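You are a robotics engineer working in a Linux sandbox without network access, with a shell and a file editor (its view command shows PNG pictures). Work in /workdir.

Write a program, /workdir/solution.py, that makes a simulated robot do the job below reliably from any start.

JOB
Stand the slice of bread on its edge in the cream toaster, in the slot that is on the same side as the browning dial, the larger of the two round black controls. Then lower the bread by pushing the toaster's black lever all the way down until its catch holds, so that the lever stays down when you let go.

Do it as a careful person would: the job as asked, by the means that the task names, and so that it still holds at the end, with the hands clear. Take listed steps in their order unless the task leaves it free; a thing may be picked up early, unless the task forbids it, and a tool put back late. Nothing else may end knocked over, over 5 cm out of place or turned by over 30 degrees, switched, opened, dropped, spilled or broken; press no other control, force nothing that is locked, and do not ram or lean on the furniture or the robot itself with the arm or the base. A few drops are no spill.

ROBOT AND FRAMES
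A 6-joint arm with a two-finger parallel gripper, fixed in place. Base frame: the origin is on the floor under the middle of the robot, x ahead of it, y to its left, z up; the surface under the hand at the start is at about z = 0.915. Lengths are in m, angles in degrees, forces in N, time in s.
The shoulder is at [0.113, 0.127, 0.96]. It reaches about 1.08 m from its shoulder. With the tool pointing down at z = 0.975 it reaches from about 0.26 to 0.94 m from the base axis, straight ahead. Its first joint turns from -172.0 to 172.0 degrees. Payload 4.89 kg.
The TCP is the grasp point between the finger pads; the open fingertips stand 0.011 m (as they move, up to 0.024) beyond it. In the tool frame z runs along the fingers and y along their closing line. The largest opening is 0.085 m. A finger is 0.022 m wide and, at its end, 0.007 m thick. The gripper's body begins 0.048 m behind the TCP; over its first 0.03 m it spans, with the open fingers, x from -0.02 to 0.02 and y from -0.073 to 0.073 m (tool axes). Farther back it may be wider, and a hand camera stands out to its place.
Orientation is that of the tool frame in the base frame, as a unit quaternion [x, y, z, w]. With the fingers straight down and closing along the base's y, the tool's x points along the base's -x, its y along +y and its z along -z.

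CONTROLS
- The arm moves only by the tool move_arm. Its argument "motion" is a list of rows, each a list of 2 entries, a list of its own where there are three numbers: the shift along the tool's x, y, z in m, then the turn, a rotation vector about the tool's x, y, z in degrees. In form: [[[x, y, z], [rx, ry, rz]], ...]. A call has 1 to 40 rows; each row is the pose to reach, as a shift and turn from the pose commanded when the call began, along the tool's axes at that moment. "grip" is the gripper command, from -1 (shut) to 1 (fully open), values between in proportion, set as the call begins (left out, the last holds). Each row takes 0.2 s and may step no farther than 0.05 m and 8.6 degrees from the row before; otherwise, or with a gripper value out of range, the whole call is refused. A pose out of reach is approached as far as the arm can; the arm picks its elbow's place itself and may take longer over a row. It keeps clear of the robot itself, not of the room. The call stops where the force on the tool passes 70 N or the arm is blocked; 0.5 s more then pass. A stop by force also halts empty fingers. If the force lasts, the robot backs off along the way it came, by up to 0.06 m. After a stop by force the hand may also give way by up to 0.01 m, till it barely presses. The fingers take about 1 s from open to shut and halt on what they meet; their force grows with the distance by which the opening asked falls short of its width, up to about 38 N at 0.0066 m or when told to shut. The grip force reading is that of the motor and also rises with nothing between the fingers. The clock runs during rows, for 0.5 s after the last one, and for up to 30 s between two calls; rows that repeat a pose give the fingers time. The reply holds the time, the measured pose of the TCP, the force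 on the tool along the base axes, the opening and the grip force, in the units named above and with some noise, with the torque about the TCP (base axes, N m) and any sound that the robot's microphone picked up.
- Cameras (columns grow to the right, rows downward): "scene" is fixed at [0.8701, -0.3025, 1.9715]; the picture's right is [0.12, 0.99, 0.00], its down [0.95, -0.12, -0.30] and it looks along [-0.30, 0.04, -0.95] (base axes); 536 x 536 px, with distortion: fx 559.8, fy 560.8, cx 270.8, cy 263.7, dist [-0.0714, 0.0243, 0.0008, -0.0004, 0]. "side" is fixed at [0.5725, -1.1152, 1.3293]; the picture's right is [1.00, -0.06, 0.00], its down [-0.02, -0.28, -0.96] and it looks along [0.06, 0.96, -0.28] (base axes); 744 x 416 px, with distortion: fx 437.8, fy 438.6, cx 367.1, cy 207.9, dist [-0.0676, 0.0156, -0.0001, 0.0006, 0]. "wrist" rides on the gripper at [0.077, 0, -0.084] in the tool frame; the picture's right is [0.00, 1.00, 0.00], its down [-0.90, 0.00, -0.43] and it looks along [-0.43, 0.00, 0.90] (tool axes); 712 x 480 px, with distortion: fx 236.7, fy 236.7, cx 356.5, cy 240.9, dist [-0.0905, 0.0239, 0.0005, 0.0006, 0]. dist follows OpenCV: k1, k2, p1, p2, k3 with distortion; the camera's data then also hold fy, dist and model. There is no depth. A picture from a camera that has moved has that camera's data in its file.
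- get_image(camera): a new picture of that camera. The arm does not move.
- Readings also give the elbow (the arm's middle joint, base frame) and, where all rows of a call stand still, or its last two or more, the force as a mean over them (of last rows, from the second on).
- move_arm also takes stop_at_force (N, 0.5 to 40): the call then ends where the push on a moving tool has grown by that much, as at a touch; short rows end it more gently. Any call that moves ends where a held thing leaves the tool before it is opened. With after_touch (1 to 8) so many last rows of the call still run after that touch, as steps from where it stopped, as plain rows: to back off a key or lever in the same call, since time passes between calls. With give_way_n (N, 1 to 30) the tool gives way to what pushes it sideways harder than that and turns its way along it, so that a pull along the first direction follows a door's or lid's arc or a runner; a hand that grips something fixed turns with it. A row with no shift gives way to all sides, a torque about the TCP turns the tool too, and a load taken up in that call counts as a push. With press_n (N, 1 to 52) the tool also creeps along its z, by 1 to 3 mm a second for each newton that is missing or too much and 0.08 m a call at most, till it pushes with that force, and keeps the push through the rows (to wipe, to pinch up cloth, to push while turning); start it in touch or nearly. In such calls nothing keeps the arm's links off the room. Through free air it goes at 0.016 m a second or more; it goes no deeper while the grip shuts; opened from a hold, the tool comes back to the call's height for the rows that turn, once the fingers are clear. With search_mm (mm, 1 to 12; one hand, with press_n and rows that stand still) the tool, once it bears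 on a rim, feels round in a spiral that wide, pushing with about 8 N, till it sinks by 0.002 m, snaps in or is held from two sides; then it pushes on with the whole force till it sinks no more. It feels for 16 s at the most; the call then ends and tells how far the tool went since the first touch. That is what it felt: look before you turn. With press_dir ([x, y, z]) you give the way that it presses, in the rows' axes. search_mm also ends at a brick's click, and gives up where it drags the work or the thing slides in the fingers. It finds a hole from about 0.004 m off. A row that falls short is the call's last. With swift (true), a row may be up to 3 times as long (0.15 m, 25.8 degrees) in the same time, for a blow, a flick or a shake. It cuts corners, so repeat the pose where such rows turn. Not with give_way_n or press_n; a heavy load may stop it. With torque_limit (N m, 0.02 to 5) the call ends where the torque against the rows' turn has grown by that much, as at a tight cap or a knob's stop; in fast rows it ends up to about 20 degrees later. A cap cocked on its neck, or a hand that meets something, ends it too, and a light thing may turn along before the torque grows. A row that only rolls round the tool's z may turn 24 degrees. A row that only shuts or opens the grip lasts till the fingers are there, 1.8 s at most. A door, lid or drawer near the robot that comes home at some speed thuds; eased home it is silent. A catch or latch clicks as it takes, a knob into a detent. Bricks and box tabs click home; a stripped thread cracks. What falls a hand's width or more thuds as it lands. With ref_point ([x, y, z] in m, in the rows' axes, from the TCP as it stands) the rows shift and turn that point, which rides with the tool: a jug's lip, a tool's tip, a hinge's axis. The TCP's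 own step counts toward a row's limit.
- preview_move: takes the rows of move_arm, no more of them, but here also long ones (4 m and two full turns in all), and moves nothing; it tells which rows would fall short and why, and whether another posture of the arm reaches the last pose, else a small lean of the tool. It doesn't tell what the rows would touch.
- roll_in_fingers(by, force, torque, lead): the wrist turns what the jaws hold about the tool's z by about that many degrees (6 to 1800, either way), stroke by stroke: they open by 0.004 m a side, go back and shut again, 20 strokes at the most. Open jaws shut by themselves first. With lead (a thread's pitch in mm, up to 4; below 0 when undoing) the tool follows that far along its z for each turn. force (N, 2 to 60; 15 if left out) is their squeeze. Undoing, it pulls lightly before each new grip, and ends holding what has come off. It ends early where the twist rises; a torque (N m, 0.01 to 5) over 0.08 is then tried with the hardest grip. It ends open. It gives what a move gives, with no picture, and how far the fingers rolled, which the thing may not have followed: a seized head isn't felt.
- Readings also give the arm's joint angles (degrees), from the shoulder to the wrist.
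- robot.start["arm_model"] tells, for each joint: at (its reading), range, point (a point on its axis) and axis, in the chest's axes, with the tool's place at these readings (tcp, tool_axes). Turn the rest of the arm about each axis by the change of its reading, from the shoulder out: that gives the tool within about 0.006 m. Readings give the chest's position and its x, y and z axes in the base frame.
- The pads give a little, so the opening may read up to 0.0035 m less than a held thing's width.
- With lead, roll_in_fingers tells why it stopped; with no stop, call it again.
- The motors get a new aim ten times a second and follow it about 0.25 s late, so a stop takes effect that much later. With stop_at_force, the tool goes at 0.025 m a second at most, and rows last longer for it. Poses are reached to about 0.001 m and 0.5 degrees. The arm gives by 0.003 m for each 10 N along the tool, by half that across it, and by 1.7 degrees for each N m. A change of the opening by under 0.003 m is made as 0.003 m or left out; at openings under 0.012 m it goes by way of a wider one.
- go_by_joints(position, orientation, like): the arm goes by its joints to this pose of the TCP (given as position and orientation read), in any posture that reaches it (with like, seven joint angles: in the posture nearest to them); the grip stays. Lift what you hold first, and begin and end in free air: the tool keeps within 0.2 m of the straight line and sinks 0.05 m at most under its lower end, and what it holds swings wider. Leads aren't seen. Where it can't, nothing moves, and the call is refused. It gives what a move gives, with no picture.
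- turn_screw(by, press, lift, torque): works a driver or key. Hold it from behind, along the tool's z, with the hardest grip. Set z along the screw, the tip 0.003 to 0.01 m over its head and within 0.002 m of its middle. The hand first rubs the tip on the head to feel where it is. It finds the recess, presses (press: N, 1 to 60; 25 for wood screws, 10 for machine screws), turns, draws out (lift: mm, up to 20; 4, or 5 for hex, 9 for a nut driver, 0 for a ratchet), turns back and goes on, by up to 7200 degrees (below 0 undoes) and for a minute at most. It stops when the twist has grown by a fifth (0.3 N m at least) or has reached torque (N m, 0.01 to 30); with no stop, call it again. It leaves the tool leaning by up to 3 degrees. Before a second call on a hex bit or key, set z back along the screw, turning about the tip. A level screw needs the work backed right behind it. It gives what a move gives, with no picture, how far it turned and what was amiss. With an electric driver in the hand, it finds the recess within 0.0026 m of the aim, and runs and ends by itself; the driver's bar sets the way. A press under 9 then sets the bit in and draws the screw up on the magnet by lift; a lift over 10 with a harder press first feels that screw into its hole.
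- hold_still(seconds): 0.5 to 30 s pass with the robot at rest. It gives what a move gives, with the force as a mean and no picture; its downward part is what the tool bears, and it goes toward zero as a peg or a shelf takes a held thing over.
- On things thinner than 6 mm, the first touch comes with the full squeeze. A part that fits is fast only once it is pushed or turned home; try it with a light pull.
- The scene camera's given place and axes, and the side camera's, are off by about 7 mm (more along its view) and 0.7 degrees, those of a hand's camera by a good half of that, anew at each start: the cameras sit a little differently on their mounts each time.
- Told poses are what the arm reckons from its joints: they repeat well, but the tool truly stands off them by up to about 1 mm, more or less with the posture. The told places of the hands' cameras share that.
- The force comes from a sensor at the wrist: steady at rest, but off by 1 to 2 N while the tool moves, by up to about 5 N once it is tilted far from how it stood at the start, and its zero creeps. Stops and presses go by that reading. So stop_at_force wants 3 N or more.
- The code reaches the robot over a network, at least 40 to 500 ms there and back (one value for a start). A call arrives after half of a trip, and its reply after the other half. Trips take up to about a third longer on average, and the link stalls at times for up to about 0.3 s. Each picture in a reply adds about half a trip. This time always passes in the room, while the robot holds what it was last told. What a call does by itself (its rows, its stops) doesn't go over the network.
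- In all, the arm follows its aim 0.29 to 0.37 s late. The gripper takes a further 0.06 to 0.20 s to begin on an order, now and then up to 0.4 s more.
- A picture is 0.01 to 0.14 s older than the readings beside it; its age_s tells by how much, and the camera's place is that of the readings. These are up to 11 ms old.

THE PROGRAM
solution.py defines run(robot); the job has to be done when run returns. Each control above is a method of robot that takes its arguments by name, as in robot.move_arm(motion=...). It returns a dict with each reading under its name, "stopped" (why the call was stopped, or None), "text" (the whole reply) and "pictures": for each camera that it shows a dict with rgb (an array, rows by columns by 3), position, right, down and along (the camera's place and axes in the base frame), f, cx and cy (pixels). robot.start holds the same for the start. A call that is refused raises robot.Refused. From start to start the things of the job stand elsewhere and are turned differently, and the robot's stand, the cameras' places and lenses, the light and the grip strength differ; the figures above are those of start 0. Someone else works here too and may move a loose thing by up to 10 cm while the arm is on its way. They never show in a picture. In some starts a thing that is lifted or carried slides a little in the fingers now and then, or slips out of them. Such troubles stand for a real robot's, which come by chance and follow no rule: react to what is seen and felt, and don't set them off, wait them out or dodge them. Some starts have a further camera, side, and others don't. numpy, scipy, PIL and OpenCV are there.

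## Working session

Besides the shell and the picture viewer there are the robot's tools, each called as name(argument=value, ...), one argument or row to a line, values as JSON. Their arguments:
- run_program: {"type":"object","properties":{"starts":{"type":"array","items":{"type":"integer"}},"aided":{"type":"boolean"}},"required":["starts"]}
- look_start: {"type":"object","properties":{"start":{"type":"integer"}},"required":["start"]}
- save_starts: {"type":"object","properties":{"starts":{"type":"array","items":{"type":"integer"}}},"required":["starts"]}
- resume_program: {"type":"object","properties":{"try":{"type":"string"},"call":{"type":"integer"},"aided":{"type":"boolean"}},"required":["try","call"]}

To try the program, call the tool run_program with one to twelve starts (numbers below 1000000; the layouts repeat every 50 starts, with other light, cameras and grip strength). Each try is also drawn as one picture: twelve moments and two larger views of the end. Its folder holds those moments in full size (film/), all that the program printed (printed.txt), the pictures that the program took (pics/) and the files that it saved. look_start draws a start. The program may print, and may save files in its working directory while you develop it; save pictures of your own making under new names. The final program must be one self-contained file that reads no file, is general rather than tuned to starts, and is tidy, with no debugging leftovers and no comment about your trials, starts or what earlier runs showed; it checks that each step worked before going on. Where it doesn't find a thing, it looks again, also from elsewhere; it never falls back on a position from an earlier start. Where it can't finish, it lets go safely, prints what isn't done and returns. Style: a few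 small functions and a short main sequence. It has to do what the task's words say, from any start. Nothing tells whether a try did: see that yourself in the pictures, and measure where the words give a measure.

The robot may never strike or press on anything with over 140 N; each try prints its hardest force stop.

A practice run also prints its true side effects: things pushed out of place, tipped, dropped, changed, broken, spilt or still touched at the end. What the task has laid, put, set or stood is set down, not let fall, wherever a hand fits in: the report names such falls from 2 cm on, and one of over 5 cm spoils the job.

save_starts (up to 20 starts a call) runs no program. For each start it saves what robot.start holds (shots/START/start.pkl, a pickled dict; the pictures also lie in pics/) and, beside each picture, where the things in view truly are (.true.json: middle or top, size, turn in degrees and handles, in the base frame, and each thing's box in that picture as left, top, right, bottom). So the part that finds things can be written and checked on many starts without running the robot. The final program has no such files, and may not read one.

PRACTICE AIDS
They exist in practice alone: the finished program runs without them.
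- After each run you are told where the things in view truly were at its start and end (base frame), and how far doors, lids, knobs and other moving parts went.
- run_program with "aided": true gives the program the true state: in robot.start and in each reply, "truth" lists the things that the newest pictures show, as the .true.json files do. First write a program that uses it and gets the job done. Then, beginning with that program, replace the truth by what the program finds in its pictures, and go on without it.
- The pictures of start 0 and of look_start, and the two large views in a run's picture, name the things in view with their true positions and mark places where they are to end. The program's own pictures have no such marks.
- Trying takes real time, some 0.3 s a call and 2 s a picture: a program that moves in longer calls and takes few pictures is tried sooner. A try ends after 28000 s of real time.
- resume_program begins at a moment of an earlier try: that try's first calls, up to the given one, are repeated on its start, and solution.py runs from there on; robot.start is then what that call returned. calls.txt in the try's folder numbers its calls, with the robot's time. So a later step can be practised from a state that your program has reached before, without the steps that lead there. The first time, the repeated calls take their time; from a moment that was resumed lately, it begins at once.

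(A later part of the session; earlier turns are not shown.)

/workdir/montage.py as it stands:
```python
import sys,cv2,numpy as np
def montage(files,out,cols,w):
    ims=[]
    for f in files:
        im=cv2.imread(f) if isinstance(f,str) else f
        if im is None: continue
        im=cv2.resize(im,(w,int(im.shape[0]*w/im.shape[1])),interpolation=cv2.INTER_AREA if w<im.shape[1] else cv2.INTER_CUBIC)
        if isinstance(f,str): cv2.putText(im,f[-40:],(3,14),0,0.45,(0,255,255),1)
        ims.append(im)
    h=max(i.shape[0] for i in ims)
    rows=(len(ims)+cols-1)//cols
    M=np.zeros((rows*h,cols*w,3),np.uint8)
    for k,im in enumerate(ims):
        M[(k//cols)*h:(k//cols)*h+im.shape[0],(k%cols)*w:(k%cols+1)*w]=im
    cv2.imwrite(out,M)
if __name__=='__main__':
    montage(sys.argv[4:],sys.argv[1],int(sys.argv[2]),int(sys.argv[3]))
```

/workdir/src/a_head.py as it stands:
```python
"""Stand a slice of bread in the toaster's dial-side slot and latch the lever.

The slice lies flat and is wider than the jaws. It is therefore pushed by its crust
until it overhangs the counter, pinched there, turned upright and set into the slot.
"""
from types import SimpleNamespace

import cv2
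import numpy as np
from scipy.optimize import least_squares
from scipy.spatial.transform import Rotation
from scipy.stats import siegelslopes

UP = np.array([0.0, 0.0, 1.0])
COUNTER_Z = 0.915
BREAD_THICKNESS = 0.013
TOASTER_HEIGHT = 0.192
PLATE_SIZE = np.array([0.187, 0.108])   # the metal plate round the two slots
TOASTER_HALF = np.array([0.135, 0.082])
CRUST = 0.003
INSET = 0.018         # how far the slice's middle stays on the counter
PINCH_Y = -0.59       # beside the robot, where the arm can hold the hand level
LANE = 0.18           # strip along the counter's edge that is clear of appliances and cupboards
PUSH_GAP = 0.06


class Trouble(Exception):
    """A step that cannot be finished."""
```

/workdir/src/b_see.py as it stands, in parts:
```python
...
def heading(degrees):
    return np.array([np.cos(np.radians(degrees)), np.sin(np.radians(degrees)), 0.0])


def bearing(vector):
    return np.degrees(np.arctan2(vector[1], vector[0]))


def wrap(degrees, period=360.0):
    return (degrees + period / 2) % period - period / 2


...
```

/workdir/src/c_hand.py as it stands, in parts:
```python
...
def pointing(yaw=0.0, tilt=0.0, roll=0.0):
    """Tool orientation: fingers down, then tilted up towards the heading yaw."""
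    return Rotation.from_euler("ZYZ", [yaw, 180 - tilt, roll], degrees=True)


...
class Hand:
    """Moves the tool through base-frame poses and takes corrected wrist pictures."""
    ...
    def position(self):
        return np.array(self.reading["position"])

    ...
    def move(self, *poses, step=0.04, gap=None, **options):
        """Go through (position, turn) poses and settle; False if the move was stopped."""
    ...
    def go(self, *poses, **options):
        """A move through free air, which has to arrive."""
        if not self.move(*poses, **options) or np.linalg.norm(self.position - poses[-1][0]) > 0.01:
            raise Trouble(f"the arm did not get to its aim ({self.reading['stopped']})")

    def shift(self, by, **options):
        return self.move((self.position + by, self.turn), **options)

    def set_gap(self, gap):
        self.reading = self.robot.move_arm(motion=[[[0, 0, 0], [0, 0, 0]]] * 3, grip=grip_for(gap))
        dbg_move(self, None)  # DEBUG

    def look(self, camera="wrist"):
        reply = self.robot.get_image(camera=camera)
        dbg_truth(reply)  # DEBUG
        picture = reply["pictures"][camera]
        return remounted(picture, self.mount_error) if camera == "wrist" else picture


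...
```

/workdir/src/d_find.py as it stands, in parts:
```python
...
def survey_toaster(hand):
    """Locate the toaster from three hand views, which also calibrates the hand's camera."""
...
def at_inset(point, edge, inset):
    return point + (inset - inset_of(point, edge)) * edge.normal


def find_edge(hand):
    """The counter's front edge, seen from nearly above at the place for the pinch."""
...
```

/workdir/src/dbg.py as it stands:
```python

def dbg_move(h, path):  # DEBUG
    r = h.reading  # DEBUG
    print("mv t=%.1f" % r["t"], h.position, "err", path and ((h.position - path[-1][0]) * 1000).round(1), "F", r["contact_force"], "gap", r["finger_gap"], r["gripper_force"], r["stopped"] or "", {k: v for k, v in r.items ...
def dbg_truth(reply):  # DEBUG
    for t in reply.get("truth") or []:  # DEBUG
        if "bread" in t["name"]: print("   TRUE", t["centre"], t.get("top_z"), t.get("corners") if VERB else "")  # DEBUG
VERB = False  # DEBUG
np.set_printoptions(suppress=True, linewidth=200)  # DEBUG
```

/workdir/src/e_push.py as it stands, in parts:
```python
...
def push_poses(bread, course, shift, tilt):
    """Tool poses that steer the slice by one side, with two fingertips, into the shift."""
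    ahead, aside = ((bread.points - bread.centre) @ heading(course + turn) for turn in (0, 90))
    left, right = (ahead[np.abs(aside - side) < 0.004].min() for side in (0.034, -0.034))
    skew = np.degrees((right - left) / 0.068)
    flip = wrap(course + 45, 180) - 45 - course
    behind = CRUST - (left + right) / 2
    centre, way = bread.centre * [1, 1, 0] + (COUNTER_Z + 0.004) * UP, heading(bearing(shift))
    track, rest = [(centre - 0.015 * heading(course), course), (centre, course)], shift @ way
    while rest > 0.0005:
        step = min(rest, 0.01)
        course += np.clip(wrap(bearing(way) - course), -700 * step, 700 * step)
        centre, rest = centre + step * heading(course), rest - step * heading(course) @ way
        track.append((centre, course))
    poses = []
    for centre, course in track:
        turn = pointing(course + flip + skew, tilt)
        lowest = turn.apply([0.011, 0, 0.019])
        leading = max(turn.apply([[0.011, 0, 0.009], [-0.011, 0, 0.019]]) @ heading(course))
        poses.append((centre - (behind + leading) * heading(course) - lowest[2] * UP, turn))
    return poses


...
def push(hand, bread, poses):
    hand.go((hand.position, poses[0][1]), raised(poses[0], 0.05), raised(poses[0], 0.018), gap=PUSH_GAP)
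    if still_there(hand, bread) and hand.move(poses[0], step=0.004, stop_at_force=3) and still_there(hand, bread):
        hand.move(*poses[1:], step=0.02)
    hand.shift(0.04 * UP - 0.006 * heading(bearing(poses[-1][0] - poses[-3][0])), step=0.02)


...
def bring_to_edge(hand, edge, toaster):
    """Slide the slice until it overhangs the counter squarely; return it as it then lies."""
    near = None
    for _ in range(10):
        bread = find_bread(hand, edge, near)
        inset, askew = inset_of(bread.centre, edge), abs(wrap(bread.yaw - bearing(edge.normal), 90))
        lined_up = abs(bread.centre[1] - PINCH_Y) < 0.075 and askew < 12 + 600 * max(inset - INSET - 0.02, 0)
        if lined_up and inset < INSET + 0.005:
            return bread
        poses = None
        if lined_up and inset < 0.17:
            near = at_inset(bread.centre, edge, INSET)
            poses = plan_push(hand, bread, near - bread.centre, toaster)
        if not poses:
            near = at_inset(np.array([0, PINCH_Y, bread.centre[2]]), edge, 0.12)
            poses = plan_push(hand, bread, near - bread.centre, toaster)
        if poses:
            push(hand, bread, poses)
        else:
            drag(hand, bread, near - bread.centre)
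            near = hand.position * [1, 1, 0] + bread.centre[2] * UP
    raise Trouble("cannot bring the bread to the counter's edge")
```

```bash
cd /workdir; D=$(ls -d runs/* | tail -1); grep -B1 -E "SEEN" $D/printed.txt | grep -v '^--' | cut -c1-100 | head -10; python3 montage.py m1.png 4 480 $(ls $D/pics/*wrist.png | grep -v 000_ | sed -n '1,14p;$p') $(ls $D/film/* | tail -1)
```

```text
   TRUE [0.625, -0.485, 0.922] 0.928 
SEEN [ 0.6252 -0.4865  0.928 ] -29.8 [0.108  0.1034]
   TRUE [0.476, -0.548, 0.922] 0.928 
SEEN [ 0.4772 -0.5509  0.928 ] 40.3 [0.1071 0.1042]
   TRUE [0.419, -0.567, 0.922] 0.928 
SEEN [ 0.4191 -0.5683  0.928 ] -0.5 [0.1077 0.1033]
   TRUE [0.414, -0.572, 0.921] 0.928 
SEEN [ 0.4144 -0.5732  0.928 ] 1.6 [0.1074 0.1034]
   TRUE [0.414, -0.577, 0.921] 0.928 
SEEN [ 0.4147 -0.5789  0.928 ] 2.3 [0.1076 0.1036]
```

View /workdir/m1.png

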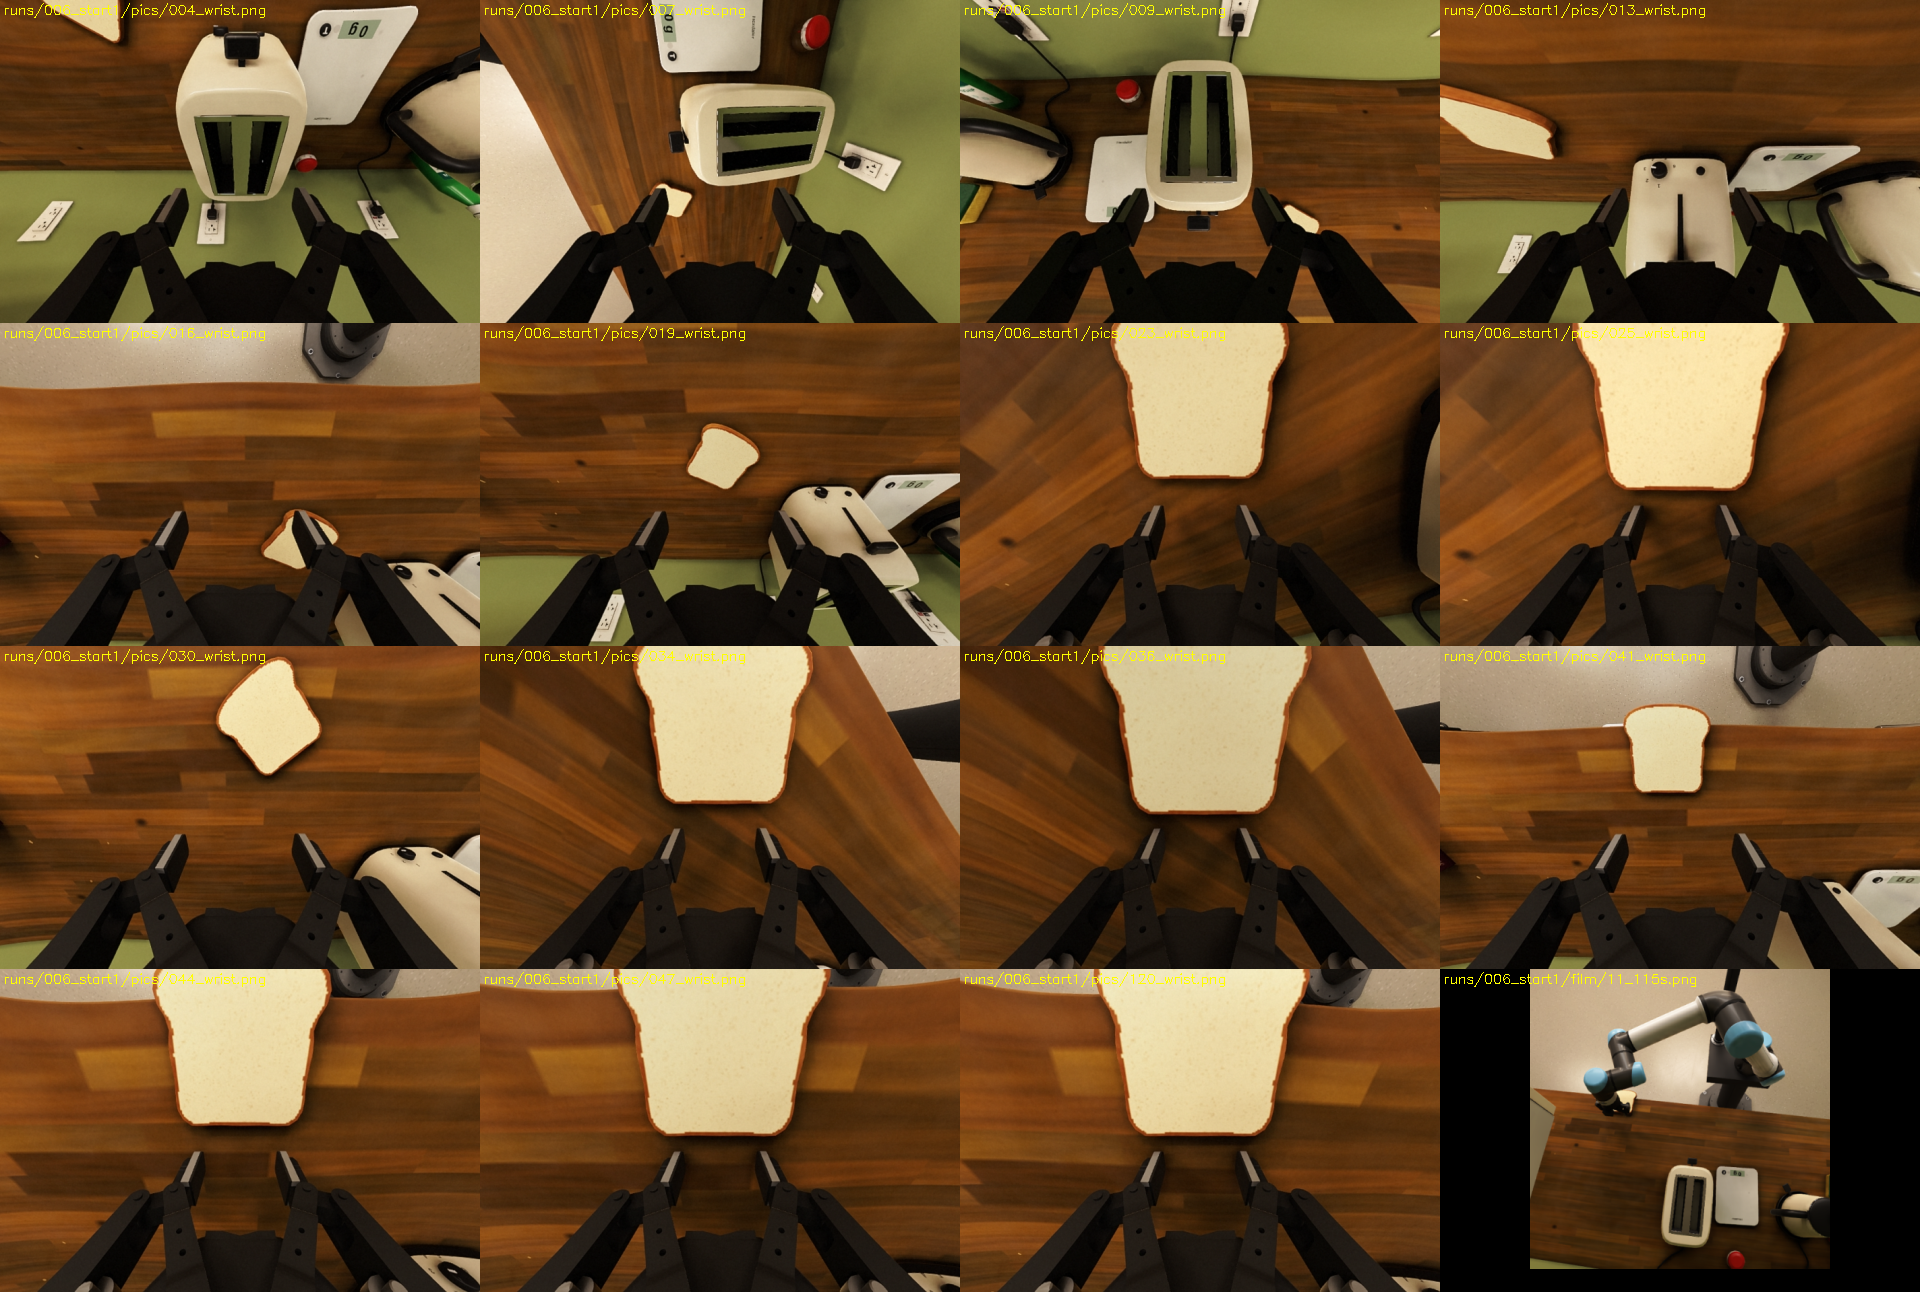

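```bash
cd /workdir; sed -n 36,44p runs/006_start1/calls.txt | tr '\n' ';'; cat src/a_head.py src/b_see.py src/c_hand.py src/d_find.py src/e_push.py src/dbg.py > solution.py; cat >> solution.py <<'E'
def run(robot):
    global VERB
    hand=Hand(robot); VERB=True
    print(hand.position); hand.look()
    for x in (0.485,0.478,0.472):
        hand.shift(np.array([x-hand.position[0],0,0]),step=0.005); hand.look()
    hand.shift(np.array([0.01,0,0])); hand.look()
    hand.shift(np.array([0.0,0,0.04])); hand.look()
    for i in range(3):
        robot.hold_still(seconds=1); hand.look()
E
```

```text
36 48.7 s preview_move;37 50.4 s move_arm;38 50.5 s get_image;39 52.4 s move_arm;40 52.5 s get_image;41 54.0 s move_arm;42 55.5 s move_arm;43 57.0 s move_arm;44 57.1 s get_image;
```

resume_program(
  try="runs/006_start1",
  call=41,
  aided=true,
)

```text
start 1: the program ran to its end; ended at 66 s after 17 calls; force stops 0; side effects: toaster lever was not taken as far as it goes; picture: runs/007_start1/film.png
truly, at the start (base frame, m): slice of bread middle [0.625, -0.485, 0.922]; right toaster slot top [0.817, -0.288, 1.035], turned 0.0 degrees; toaster lever middle [0.786, -0.26, 1.041], slid to -0.0 (shut 0.0, open 0.076)
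truly, at the end (base frame, m): slice of bread middle [0.405, -0.567, 0.921]; right toaster slot top [0.817, -0.288, 1.035], turned 0.0 degrees; toaster lever middle [0.786, -0.26, 1.041], slid to -0.0 (shut 0.0, open 0.076); toaster browning dial middle [0.677, -0.29, 0.953], turned to 100.0 degrees (shut 0.0, open 250.0); toaster cancel button middle [0.68, -0.23, 0.953], slid to -0.0 (shut 0.0, open 0.002)
truly, parts that move: toaster lever slides from 0 (shut) to 76 (open) mm: -0 at the start, -0 to -0 on the way, -0 at the end; toaster browning dial turns from 0 (shut) to 250 (open) degrees: 100 at the start, 100 to 100 on the way, 100 at the end; kitchen scale tare button slides from 0 (shut) to 2 (open) mm: -0 at the start, -0 to -0 on the way, -0 at the end; dial turns from 0 (shut) to 355 (open) degrees: 0 at the start, 0 to 0 on the way, 0 at the end; left top drawer slides from 0 (shut) to 480 (open) mm: 0 at the start, 0 to 0 on the way, 0 at the end; kettle switch turns from 0 (shut) to 14 (open) degrees: 0 at the start, 0 to 0 on the way, 0 at the end; dishwasher door turns from 0 (shut) to 89 (open) degrees: -0 at the start, -0 to -0 on the way, -0 at the end; toaster cancel button slides from 0 (shut) to 2 (open) mm: -0 at the start, -0 to -0 on the way, -0 at the end
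[ 0.4712 -0.568   0.938 ]
   TRUE [0.405, -0.567, 0.921] 0.928 [[0.458, -0.611, 0.917], [0.456, -0.522, 0.918], [0.36, -0.516, 0.921], [0.361, -0.619, 0.921]]
mv t=55.6 [ 0.4851 -0.5675  0.9379] err [ 0.1  0.5 -0.1] F [-0.4, -0.1, -0.3] gap 0.0604 0.1  
   TRUE [0.405, -0.567, 0.921] 0.928 [[0.458, -0.611, 0.926], [0.456, -0.521, 0.925], [0.36, -0.516, 0.921], [0.361, -0.619, 0.921]]
mv t=57.0 [ 0.4779 -0.5673  0.9376] err [-0.1  0.2 -0.3] F [-0.1, -0.2, 0.4] gap 0.0604 0.1  
   TRUE [0.405, -0.567, 0.921] 0.928 [[0.458, -0.611, 0.926], [0.456, -0.521, 0.925], [0.36, -0.516, 0.921], [0.361, -0.619, 0.921]]
mv t=58.4 [ 0.472  -0.5673  0.9379] err [0.  0.  0.3] F [0.2, 0.5, -0.2] gap 0.0604 0.1  
   TRUE [0.405, -0.567, 0.921] 0.928 [[0.458, -0.611, 0.926], [0.456, -0.521, 0.925], [0.36, -0.516, 0.921], [0.361, -0.619, 0.921]]
mv t=59.6 [ 0.4824 -0.5676  0.9376] err [ 0.4 -0.3 -0.3] F [-0.3, 0.3, 0.2] gap 0.0604 0.1  
   TRUE [0.405, -0.567, 0.921] 0.928 [[0.458, -0.611, 0.926], [0.456, -0.521, 0.925], [0.36, -0.516, 0.921], [0.361, -0.619, 0.921]]
mv t=61.0 [ 0.4826 -0.5675  0.9781] err [0.2 0.1 0.5] F [0.1, 0.1, -0.7] gap 0.0604 0.0  
   TRUE [0.405, -0.567, 0.921] 0.928 [[0.458, -0.611, 0.926], [0.456, -0.521, 0.925], [0.36, -0.516, 0.921], [0.361, -0.619, 0.921]]
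   TRUE [0.405, -0.567, 0.921] 0.928 [[0.458, -0.611, 0.926], [0.456, -0.521, 0.925], [0.36, -0.516, 0.921], [0.361, -0.619, 0.921]]
   TRUE [0.405, -0.567, 0.921] 0.928 [[0.458, -0.611, 0.926], [0.456, -0.521, 0.925], [0.36, -0.516, 0.921], [0.361, -0.619, 0.921]]
   TRUE [0.405, -0.567, 0.921] 0.928 [[0.458, -0.611, 0.926], [0.456, -0.521, 0.925], [0.36, -0.516, 0.921], [0.361, -0.619, 0.921]]
```

```bash
cd /workdir; grep -n -A8 "t=52.4" runs/006_start1/printed.txt | cut -c1-140; cat src/a_head.py src/b_see.py src/c_hand.py src/d_find.py src/e_push.py src/dbg.py > solution.py; cat >> solution.py <<'E'
def run(robot):
    global VERB
    hand=Hand(robot); VERB=True
    print(hand.position); hand.look()
    hand.shift(np.array([0.0,0,0.08])); hand.look()
    hand.set_gap(0.085); hand.look()
    hand.look('scene')
E
```

```text
49:mv t=52.4 [ 0.5021 -0.5689  0.9375] err [-0.1  0.1 -0.5] F [-0.1, -0.2, 0.1] gap 0.0604 0.0  
50-   TRUE [0.419, -0.567, 0.922] 0.928 
51-THERE 0 47603
52-mv t=54.0 [ 0.4712 -0.5678  0.938 ] err [-0.4  0.3 -0. ] F [0.5, 0.2, 0.1] gap 0.0604 0.1  
53-mv t=55.5 [ 0.4772 -0.5676  0.978 ] err [0.  0.5 0. ] F [0.0, 0.2, -0.3] gap 0.0604 0.0  
54-mv t=57.0 [ 0.4732 -0.5681  1.0576] err [-0.4 -0.  -0.4] F [-0.2, 0.3, -0.7] gap 0.0852 0.1  
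55-   TRUE [0.414, -0.572, 0.921] 0.928 
56-SEEN [ 0.4144 -0.5732  0.928 ] 1.6 [0.1074 0.1034]
57-PREVIEW {'stopped': None, 'text': 'every row is in reach', 'every row is in reach': '', 'pictures': {}}
```

resume_program(
  try="runs/006_start1",
  call=42,
  aided=true,
)

```text
start 1: the program ran to its end; ended at 59 s after 6 calls; force stops 0; side effects: toaster lever was not taken as far as it goes; picture: runs/008_start1/film.png
truly, at the start (base frame, m): slice of bread middle [0.625, -0.485, 0.922]; right toaster slot top [0.817, -0.288, 1.035], turned 0.0 degrees; toaster lever middle [0.786, -0.26, 1.041], slid to -0.0 (shut 0.0, open 0.076)
truly, at the end (base frame, m): slice of bread middle [0.414, -0.572, 0.921]; right toaster slot top [0.817, -0.288, 1.035], turned 0.0 degrees; toaster lever middle [0.786, -0.26, 1.041], slid to -0.0 (shut 0.0, open 0.076); toaster browning dial middle [0.677, -0.29, 0.953], turned to 100.0 degrees (shut 0.0, open 250.0); toaster cancel button middle [0.68, -0.23, 0.953], slid to -0.0 (shut 0.0, open 0.002)
truly, parts that move: toaster lever slides from 0 (shut) to 76 (open) mm: -0 at the start, -0 to -0 on the way, -0 at the end; toaster browning dial turns from 0 (shut) to 250 (open) degrees: 100 at the start, 100 to 100 on the way, 100 at the end; dishwasher door turns from 0 (shut) to 89 (open) degrees: -0 at the start, -0 to -0 on the way, -0 at the end; toaster cancel button slides from 0 (shut) to 2 (open) mm: -0 at the start, -0 to -0 on the way, -0 at the end
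[ 0.4772 -0.5678  0.9779]
   TRUE [0.414, -0.572, 0.921] 0.928 [[0.468, -0.615, 0.926], [0.464, -0.526, 0.925], [0.367, -0.522, 0.924], [0.366, -0.62, 0.92]]
mv t=57.1 [ 0.4773 -0.5676  1.0581] err [0.1 0.2 0.2] F [-0.7, -0.1, -0.7] gap 0.0604 0.1  
   TRUE [0.414, -0.572, 0.921] 0.928 [[0.468, -0.615, 0.926], [0.464, -0.526, 0.925], [0.367, -0.522, 0.924], [0.366, -0.62, 0.92]]
mv t=59.1 [ 0.4773 -0.5676  1.058 ] err None F [-0.5, 0.2, -0.4] gap 0.0852 0.1  
   TRUE [0.414, -0.572, 0.921] 0.928 [[0.468, -0.615, 0.926], [0.464, -0.526, 0.925], [0.367, -0.522, 0.924], [0.366, -0.62, 0.92]]
   TRUE [0.414, -0.572, 0.921] 0.928 [[0.468, -0.615, 0.926], [0.464, -0.526, 0.925], [0.367, -0.522, 0.924], [0.366, -0.62, 0.92]]
```

```bash
cd /workdir; python3 - <<'E'
s=open('src/e_push.py').read()
s=s.replace('''        hand.move(*poses[1:], step=0.02)
    hand.shift(0.04 * UP - 0.006 * heading(bearing(poses[-1][0] - poses[-3][0])), step=0.02)
''','''        hand.move(*poses[1:], step=0.02)
    hand.shift(0.05 * UP)
''')
s=s.replace('''        track.append((centre, course))
    poses = []''','''        track.append((centre, course))
    track += [(centre, course)] * 2 + [(centre - 0.015 * heading(course), course)]
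    poses = []''')
s=s.replace("edge, 0.12)","edge, 0.13)")
open('src/e_push.py','w').write(s)
E
cat src/a_head.py src/b_see.py src/c_hand.py src/d_find.py src/e_push.py src/dbg.py > solution.py; cat >> solution.py <<'E'
def run(robot):
    global VERB
    hand=Hand(robot)
    toaster=survey_toaster(hand)
    hand.go((toaster.top-0.24*toaster.back-0.03*UP,pointing(toaster.yaw,45))); hand.look()
    edge=find_edge(hand); print('EDGE', at_inset(np.array([0,PINCH_Y,0]),edge,0))
    bread=bring_to_edge(hand,edge,toaster)
    VERB=True
    course=bearing(edge.normal)+wrap(bread.yaw-bearing(edge.normal),90)
    turn=pointing(course-40,90,-90)
    tip=at_inset(bread.centre,edge,-0.015)-0.008*heading(course+90); tip[2]=COUNTER_Z+0.007
    P=tip-turn.apply([0,0,0.024])
    out=P-0.045*edge.normal
    hand.go((out+0.08*UP,turn),(out,turn),gap=0.05); hand.look()
    hand.move((P,turn),step=0.005,stop_at_force=4); hand.look()
    for w in (0.016,0.013,0.010,0.007):
        hand.set_gap(w); hand.set_gap(w); hand.look()
    hand.look('side')
E
```

```text
(no output)
```

run_program(
  starts=[0],
  aided=true,
)

```text
start 0: the program ran to its end; ended at 66 s after 51 calls; force stops 0; side effects: bread slice is still touched; toaster lever was not taken as far as it goes; picture: runs/009_start0/film.png
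truly, at the start (base frame, m): slice of bread middle [0.664, -0.519, 0.922]; right toaster slot top [0.817, -0.288, 1.035], turned 0.0 degrees; toaster lever middle [0.786, -0.26, 1.041], slid to -0.0 (shut 0.0, open 0.076)
truly, at the end (base frame, m): slice of bread middle [0.405, -0.591, 0.922]; right toaster slot top [0.817, -0.288, 1.035], turned 0.0 degrees; toaster lever middle [0.786, -0.26, 1.041], slid to -0.0 (shut 0.0, open 0.076); dishwasher heat dry button middle [0.398, -0.717, 0.803], slid to -0.0 (shut 0.0, open 0.002); dishwasher normal button middle [0.398, -0.781, 0.803], slid to -0.0 (shut 0.0, open 0.002); dishwasher quick button middle [0.398, -0.803, 0.803], slid to -0.0 (shut 0.0, open 0.002); dishwasher start button middle [0.398, -0.826, 0.803], slid to -0.0 (shut 0.0, open 0.002); dishwasher cancel button middle [0.398, -0.846, 0.803], slid to -0.0 (shut 0.0, open 0.002); dishwasher door middle [0.438, -0.632, 0.503], turned to -0.0 degrees (shut 0.0, open 89.0); toaster browning dial middle [0.677, -0.29, 0.953], turned to 100.0 degrees (shut 0.0, open 250.0)
truly, parts that move: toaster lever slides from 0 (shut) to 76 (open) mm: -0 at the start, -0 to -0 on the way, -0 at the end; toaster browning dial turns from 0 (shut) to 250 (open) degrees: 100 at the start, 100 to 100 on the way, 100 at the end; kitchen scale tare button slides from 0 (shut) to 2 (open) mm: -0 at the start, -0 to -0 on the way, -0 at the end; dial turns from 0 (shut) to 355 (open) degrees: 0 at the start, 0 to 0 on the way, 0 at the end; kettle lid turns from 0 (shut) to 82 (open) degrees: -0 at the start, -0 to -0 on the way, -0 at the end; toaster cancel button slides from 0 (shut) to 2 (open) mm: -0 at the start, -0 to -0 on the way, -0 at the end; kettle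 switch turns from 0 (shut) to 14 (open) degrees: 0 at the start, 0 to 0 on the way, 0 at the end; dishwasher heat dry button slides from 0 (shut) to 2 (open) mm: -0 at the start, -0 to -0 on the way, -0 at the end
pped': None, 'text': 'every row is in reach', 'every row is in reach': '', 'pictures': {}}
mv t=38.8 [ 0.5836 -0.5504  0.9559] err [ 0.1  0.2 -0.1] F [0.1, 0.3, 0.5] gap 0.0603 0.1  
   TRUE [0.514, -0.585, 0.922] 0.928 
THERE 0 43804
mv t=40.8 [ 0.5832 -0.5512  0.9378] err [-0.3 -0.6 -0.2] F [0.5, 0.5, 0.5] gap 0.0603 0.1  
   TRUE [0.514, -0.585, 0.922] 0.928 
THERE 0 58134
mv t=45.0 [ 0.4812 -0.5915  0.9376] err [ 0.6  0.2 -0.4] F [0.1, 0.6, 0.3] gap 0.0603 0.1  
mv t=46.3 [ 0.4811 -0.5912  0.9877] err [-0.1  0.3  0.1] F [0.6, 0.6, 0.9] gap 0.0603 0.0  
mv t=47.7 [ 0.472  -0.5855  1.058 ] err [-0.8 -0.3  0. ] F [0.0, 0.2, 0.6] gap 0.0851 0.0  
   TRUE [0.405, -0.591, 0.921] 0.928 
SEEN [ 0.4047 -0.5901  0.928 ] 0.5 [0.1073 0.1021]
mv t=51.7 [ 0.3067 -0.5816  0.9229] err [0.4 1.1 0.9] F [2.9, 0.7, 0.1] gap 0.0503 0.1  
   TRUE [0.405, -0.591, 0.921] 0.928 [[0.451, -0.641, 0.918], [0.455, -0.544, 0.925], [0.357, -0.542, 0.919], [0.362, -0.645, 0.924]]
mv t=54.5 [ 0.3514 -0.5838  0.9219] err [ 0.1 -1.  -0.1] F [2.0, 1.0, 0.1] gap 0.0503 0.1  
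   TRUE [0.405, -0.591, 0.921] 0.928 [[0.451, -0.641, 0.918], [0.455, -0.544, 0.925], [0.357, -0.542, 0.919], [0.362, -0.645, 0.924]]
mv t=56.6 [ 0.3514 -0.5838  0.9219] err None F [1.9, 1.1, 0.3] gap 0.0163 0.0  
mv t=57.9 [ 0.3514 -0.5838  0.9219] err None F [2.0, 1.1, 0.2] gap 0.0163 0.2  
   TRUE [0.405, -0.591, 0.921] 0.928 [[0.451, -0.641, 0.925], [0.455, -0.545, 0.925], [0.357, -0.542, 0.919], [0.362, -0.645, 0.925]]
mv t=59.3 [ 0.3514 -0.5838  0.9219] err None F [1.9, 1.1, 0.0] gap 0.0133 0.1  
mv t=60.6 [ 0.3514 -0.5838  0.9219] err None F [2.0, 0.9, 0.2] gap 0.0133 0.1  
   TRUE [0.405, -0.591, 0.922] 0.928 [[0.451, -0.641, 0.925], [0.455, -0.545, 0.925], [0.357, -0.542, 0.92], [0.362, -0.645, 0.925]]
mv t=62.1 [ 0.3514 -0.5838  0.9219] err None F [1.6, 1.1, 0.3] gap 0.0067 1.9  
mv t=63.4 [ 0.3514 -0.5838  0.9219] err None F [1.8, 1.0, 0.0] gap 0.0067 1.6  
   TRUE [0.405, -0.591, 0.922] 0.928 [[0.452, -0.641, 0.925], [0.455, -0.545, 0.925], [0.358, -0.542, 0.92], [0.363, -0.645, 0.925]]
mv t=64.8 [ 0.3514 -0.5838  0.9219] err None F [1.9, 0.9, 0.1] gap 0.0063 2.1  
mv t=66.1 [ 0.3514 -0.5838  0.9219] err None F [2.0, 0.9, -0.1] gap 0.0063 1.1  
   TRUE [0.405, -0.591, 0.922] 0.928 [[0.452, -0.641, 0.925], [0.455, -0.545, 0.925], [0.358, -0.542, 0.92], [0.363, -0.645, 0.925]]
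   TRUE [0.405, -0.591, 0.922] 0.928 [[0.452, -0.641, 0.925], [0.455, -0.545, 0.925], [0.358, -0.542, 0.92], [0.363, -0.645, 0.925]]
```

```bash
cd /workdir; D=$(ls -d runs/* | tail -1); grep -E "FIT|EDGE" $D/printed.txt; tail -18 $D/calls.txt | tr '\n' ';'; python3 montage.py m1.png 3 560 $(ls $D/pics/*.png | tail -8) $(ls $D/pics/*wrist.png | sed -n 5p)
```

```text
FIT [ 0.8161 -0.2609  1.1063 -0.2142  0.1821  0.1049 -0.0006  0.0007  0.0053  0.0011  0.0048  0.0016] 4.3
EDGE [ 0.38478276 -0.59073683  0.        ]
34 47.7 s get_image;35 51.7 s move_arm;36 51.8 s get_image;37 54.5 s move_arm;38 54.6 s get_image;39 56.6 s move_arm;40 57.9 s move_arm;41 58.0 s get_image;42 59.3 s move_arm;43 60.6 s move_arm;44 60.7 s get_image;45 62.1 s move_arm;46 63.4 s move_arm;47 63.4 s get_image;48 64.8 s move_arm;49 66.1 s move_arm;50 66.2 s get_image;51 66.3 s get_image;
```

View /workdir/m1.png

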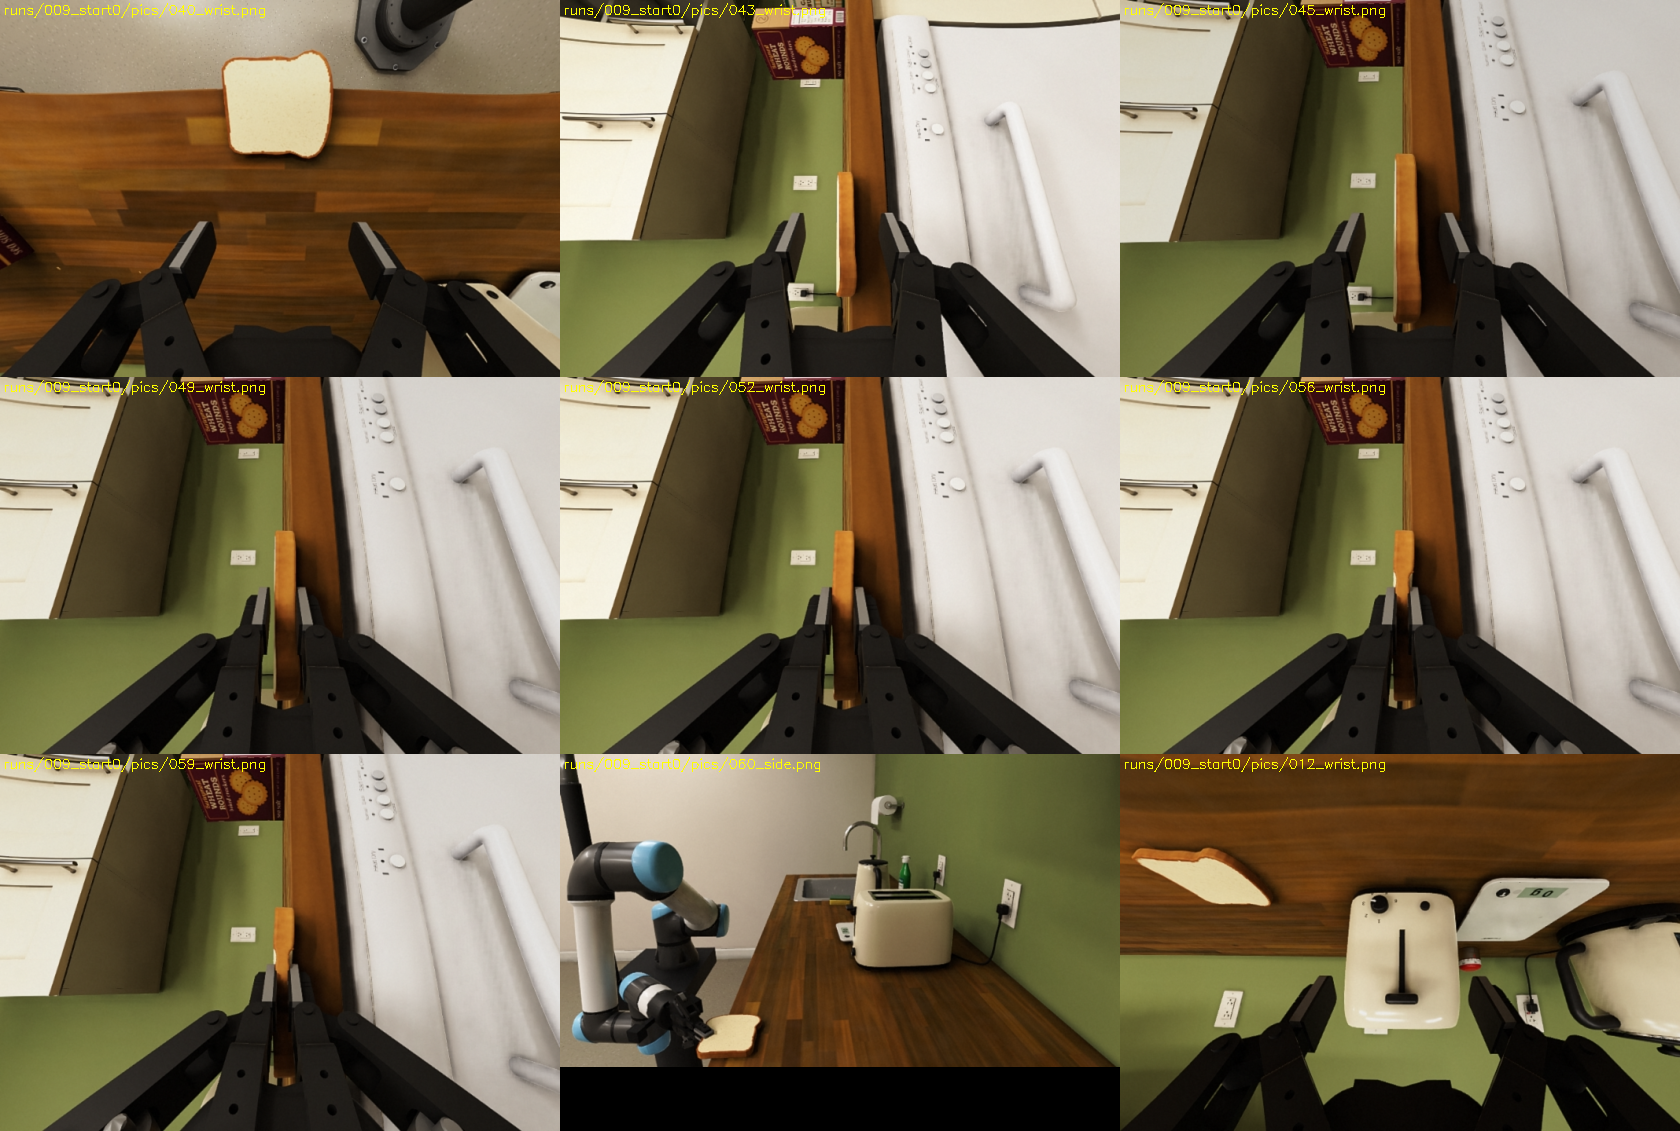

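```bash
cd /workdir; cat src/a_head.py src/b_see.py src/c_hand.py src/d_find.py src/e_push.py src/dbg.py > solution.py; cat >> solution.py <<'E'
def rel(hand,cam='side'):
    r=hand.robot.get_image(camera=cam)
    for t in r['truth']:
        if 'bread' in t['name']:
            print('   in hand',(hand.turn.inv().apply(np.array([t['centre']]+t['corners'])-hand.position)*1000).round().astype(int).tolist(),t['centre'])
def run(robot):
    hand=Hand(robot); V=lambda *a:np.array(a,float)
    hand.set_gap(0.010); hand.set_gap(0.010); rel(hand)
    hand.shift(V(0,0,0.035),step=0.01); rel(hand); hand.look()
    hand.shift(V(0.055,0,0.03),step=0.02)
    hand.go((V(0.505,-0.5,1.08),pointing(0,40))); rel(hand); hand.look()
    hand.go((V(0.505,-0.48,1.08),pointing(0,40,90)),(V(0.505,-0.46,1.08),pointing(0,40,180))); rel(hand); hand.look()
    hand.go((V(0.57,-0.288,1.25),pointing(0,40,180))); hand.look()
    hand.go((V(0.805,-0.288,1.245),pointing(0,40,180))); rel(hand); hand.look()
    hand.move((V(0.805,-0.288,1.19),pointing(0,40,180)),step=0.005,stop_at_force=3); rel(hand); hand.look()
    hand.move((V(0.805,-0.288,1.15),pointing(0,40,180)),step=0.005,stop_at_force=3); rel(hand,'wrist')
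    hand.move((V(0.805,-0.288,1.125),pointing(0,40,180)),step=0.002,stop_at_force=3); rel(hand); hand.look()
    hand.set_gap(0.04); rel(hand)
    hand.shift(V(-0.03,0,0.05)); rel(hand); hand.look()
E
```

```text
(no output)
```

resume_program(
  try="runs/009_start0",
  call=38,
  aided=true,
)

```text
start 0: the program ran to its end; ended at 90 s after 31 calls; force stops 0; side effects: toaster lever was not taken as far as it goes; picture: runs/010_start0/film.png
truly, at the start (base frame, m): slice of bread middle [0.664, -0.519, 0.922]; right toaster slot top [0.817, -0.288, 1.035], turned 0.0 degrees; toaster lever middle [0.786, -0.26, 1.041], slid to -0.0 (shut 0.0, open 0.076)
truly, at the end (base frame, m): slice of bread middle [0.82, -0.288, 1.084]; toaster lever middle [0.786, -0.26, 1.041], slid to -0.0 (shut 0.0, open 0.076); toaster middle [0.817, -0.26, 1.01], turned -90.0 degrees; toaster browning dial middle [0.677, -0.29, 0.953], turned to 100.0 degrees (shut 0.0, open 250.0); toaster plug middle [1.065, -0.34, 1.077], turned -90.0 degrees; kitchen scale tare button middle [0.676, -0.123, 0.934], slid to -0.0 (shut 0.0, open 0.002); kitchen scale middle [0.76, -0.065, 0.924], turned -88.0 degrees; toaster cord middle [1.029, -0.316, 0.958]; dial middle [0.99, -0.065, 0.963], turned to 0.0 degrees (shut 0.0, open 355.0); kitchen timer middle [0.99, -0.065, 0.932], turned -98.0 degrees
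truly, parts that move: toaster lever slides from 0 (shut) to 76 (open) mm: -0 at the start, -0 to 5.9 on the way, -0 at the end; toaster browning dial turns from 0 (shut) to 250 (open) degrees: 100 at the start, 100 to 100 on the way, 100 at the end; kitchen scale tare button slides from 0 (shut) to 2 (open) mm: -0 at the start, -0 to -0 on the way, -0 at the end; dial turns from 0 (shut) to 355 (open) degrees: 0 at the start, 0 to 0 on the way, 0 at the end; kettle lid turns from 0 (shut) to 82 (open) degrees: -0 at the start, -0 to -0 on the way, -0 at the end; left top drawer slides from 0 (shut) to 480 (open) mm: 0 at the start, 0 to 0 on the way, 0 at the end; kettle switch turns from 0 (shut) to 14 (open) degrees: 0 at the start, 0 to 0 on the way, 0 at the end; dishwasher door turns from 0 (shut) to 89 (open) degrees: -0 at the start, -0 to -0 on the way, -0 at the end
e F [2.0, 1.1, 0.1] gap 0.0059 2.3  
mv t=58.3 [ 0.3515 -0.5839  0.9217] err None F [1.9, 1.0, 0.1] gap 0.0059 2.4  
   in hand [[-29, 0, 46], [-20, -4, 114], [-96, -3, 55], [-36, 2, -22], [40, -4, 48]] [0.405, -0.591, 0.922]
mv t=60.1 [ 0.3512 -0.5829  0.9573] err [-0.3  1.   0.6] F [2.9, 0.6, -0.6] gap 0.0059 1.4  
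   in hand [[-26, 20, 42], [-14, 32, 109], [-92, 33, 50], [-33, 8, -23], [42, 13, 42]] [0.4, -0.59, 0.937]
   TRUE [0.4, -0.59, 0.937] 0.962 
mv t=62.1 [ 0.4057 -0.5831  0.9872] err [-0.5 -0.2 -0.1] F [2.5, 0.7, -0.4] gap 0.0056 1.6  
mv t=65.5 [ 0.5055 -0.4997  1.0795] err [ 0.5  0.3 -0.5] F [0.5, -1.5, -0.6] gap 0.0056 1.9  
   in hand [[-12, 19, 50], [-50, 66, 75], [-45, 74, 60], [41, -6, 31], [42, -15, 44]] [0.547, -0.481, 1.049]
   TRUE [0.547, -0.481, 1.049] 1.116 
mv t=71.4 [ 0.5044 -0.4603  1.0808] err [-0.6 -0.3  0.8] F [1.7, -1.5, 0.0] gap 0.0056 1.3  
   in hand [[-28, -1, 49], [-4, -4, 113], [-69, -10, 9], [-64, 2, 2], [-5, 8, 112]] [0.515, -0.459, 1.025]
   TRUE [0.515, -0.46, 1.025] 1.078 
mv t=74.0 [ 0.5696 -0.2875  1.2497] err [-0.4  0.5 -0.3] F [1.4, -1.2, -0.1] gap 0.0056 0.7  
   TRUE [0.58, -0.288, 1.193] 1.247 
mv t=76.2 [ 0.8058 -0.2881  1.2449] err [ 0.8 -0.1 -0.1] F [0.9, -0.7, 0.0] gap 0.0056 1.3  
   in hand [[-28, -1, 49], [-5, -4, 112], [-68, -10, 8], [-64, 2, 1], [-6, 8, 111]] [0.816, -0.287, 1.189]
   TRUE [0.816, -0.288, 1.189] 1.243 
mv t=79.5 [ 0.8049 -0.2886  1.1906] err [-0.1 -0.6  0.6] F [1.2, -1.6, -0.2] gap 0.0056 1.3  
   in hand [[-28, 0, 49], [-5, -2, 112], [-69, -10, 9], [-64, 2, 2], [-6, 9, 112]] [0.815, -0.288, 1.135]
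   TRUE [0.815, -0.288, 1.135] 1.189 
mv t=82.5 [ 0.8051 -0.2884  1.15  ] err [ 0.1 -0.4  0. ] F [1.3, -1.1, -0.2] gap 0.0056 1.2  
   in hand [[-28, -1, 48], [-5, -3, 112], [-68, -10, 8], [-64, 2, 1], [-6, 9, 111]] [0.815, -0.288, 1.095]
mv t=86.1 [ 0.8051 -0.2876  1.125 ] err [0.1 0.4 0. ] F [1.7, -0.9, 0.7] gap 0.0056 1.1  
   in hand [[-24, -2, 44], [4, -1, 101], [-68, -16, 7], [-59, -3, -5], [2, 11, 100]] [0.815, -0.286, 1.076]
   TRUE [0.815, -0.286, 1.076] 1.128 
mv t=88.2 [ 0.8058 -0.2875  1.1237] err None F [4.6, -2.0, 0.3] gap 0.0411 0.0  
   in hand [[-15, 0, 39], [26, 1, 76], [-63, -12, 7], [-70, -1, 12], [49, 14, 49]] [0.819, -0.288, 1.084]
mv t=89.6 [ 0.7746 -0.2879  1.1753] err [-1.2 -0.4  1.6] F [1.3, -0.6, -0.1] gap 0.04 0.1  
   in hand [[-24, 0, 99], [36, 3, 117], [-71, -12, 66], [-77, -1, 71], [40, 15, 110]] [0.82, -0.288, 1.084]
   TRUE [0.82, -0.288, 1.084] 1.141
```

```bash
cd /workdir; D=$(ls -d runs/* | tail -1); python3 montage.py m1.png 4 470 $(ls $D/pics/*.png | tail -18 | head -16) $(ls $D/pics/*.png | tail -2)
```

```text
(no output)
```

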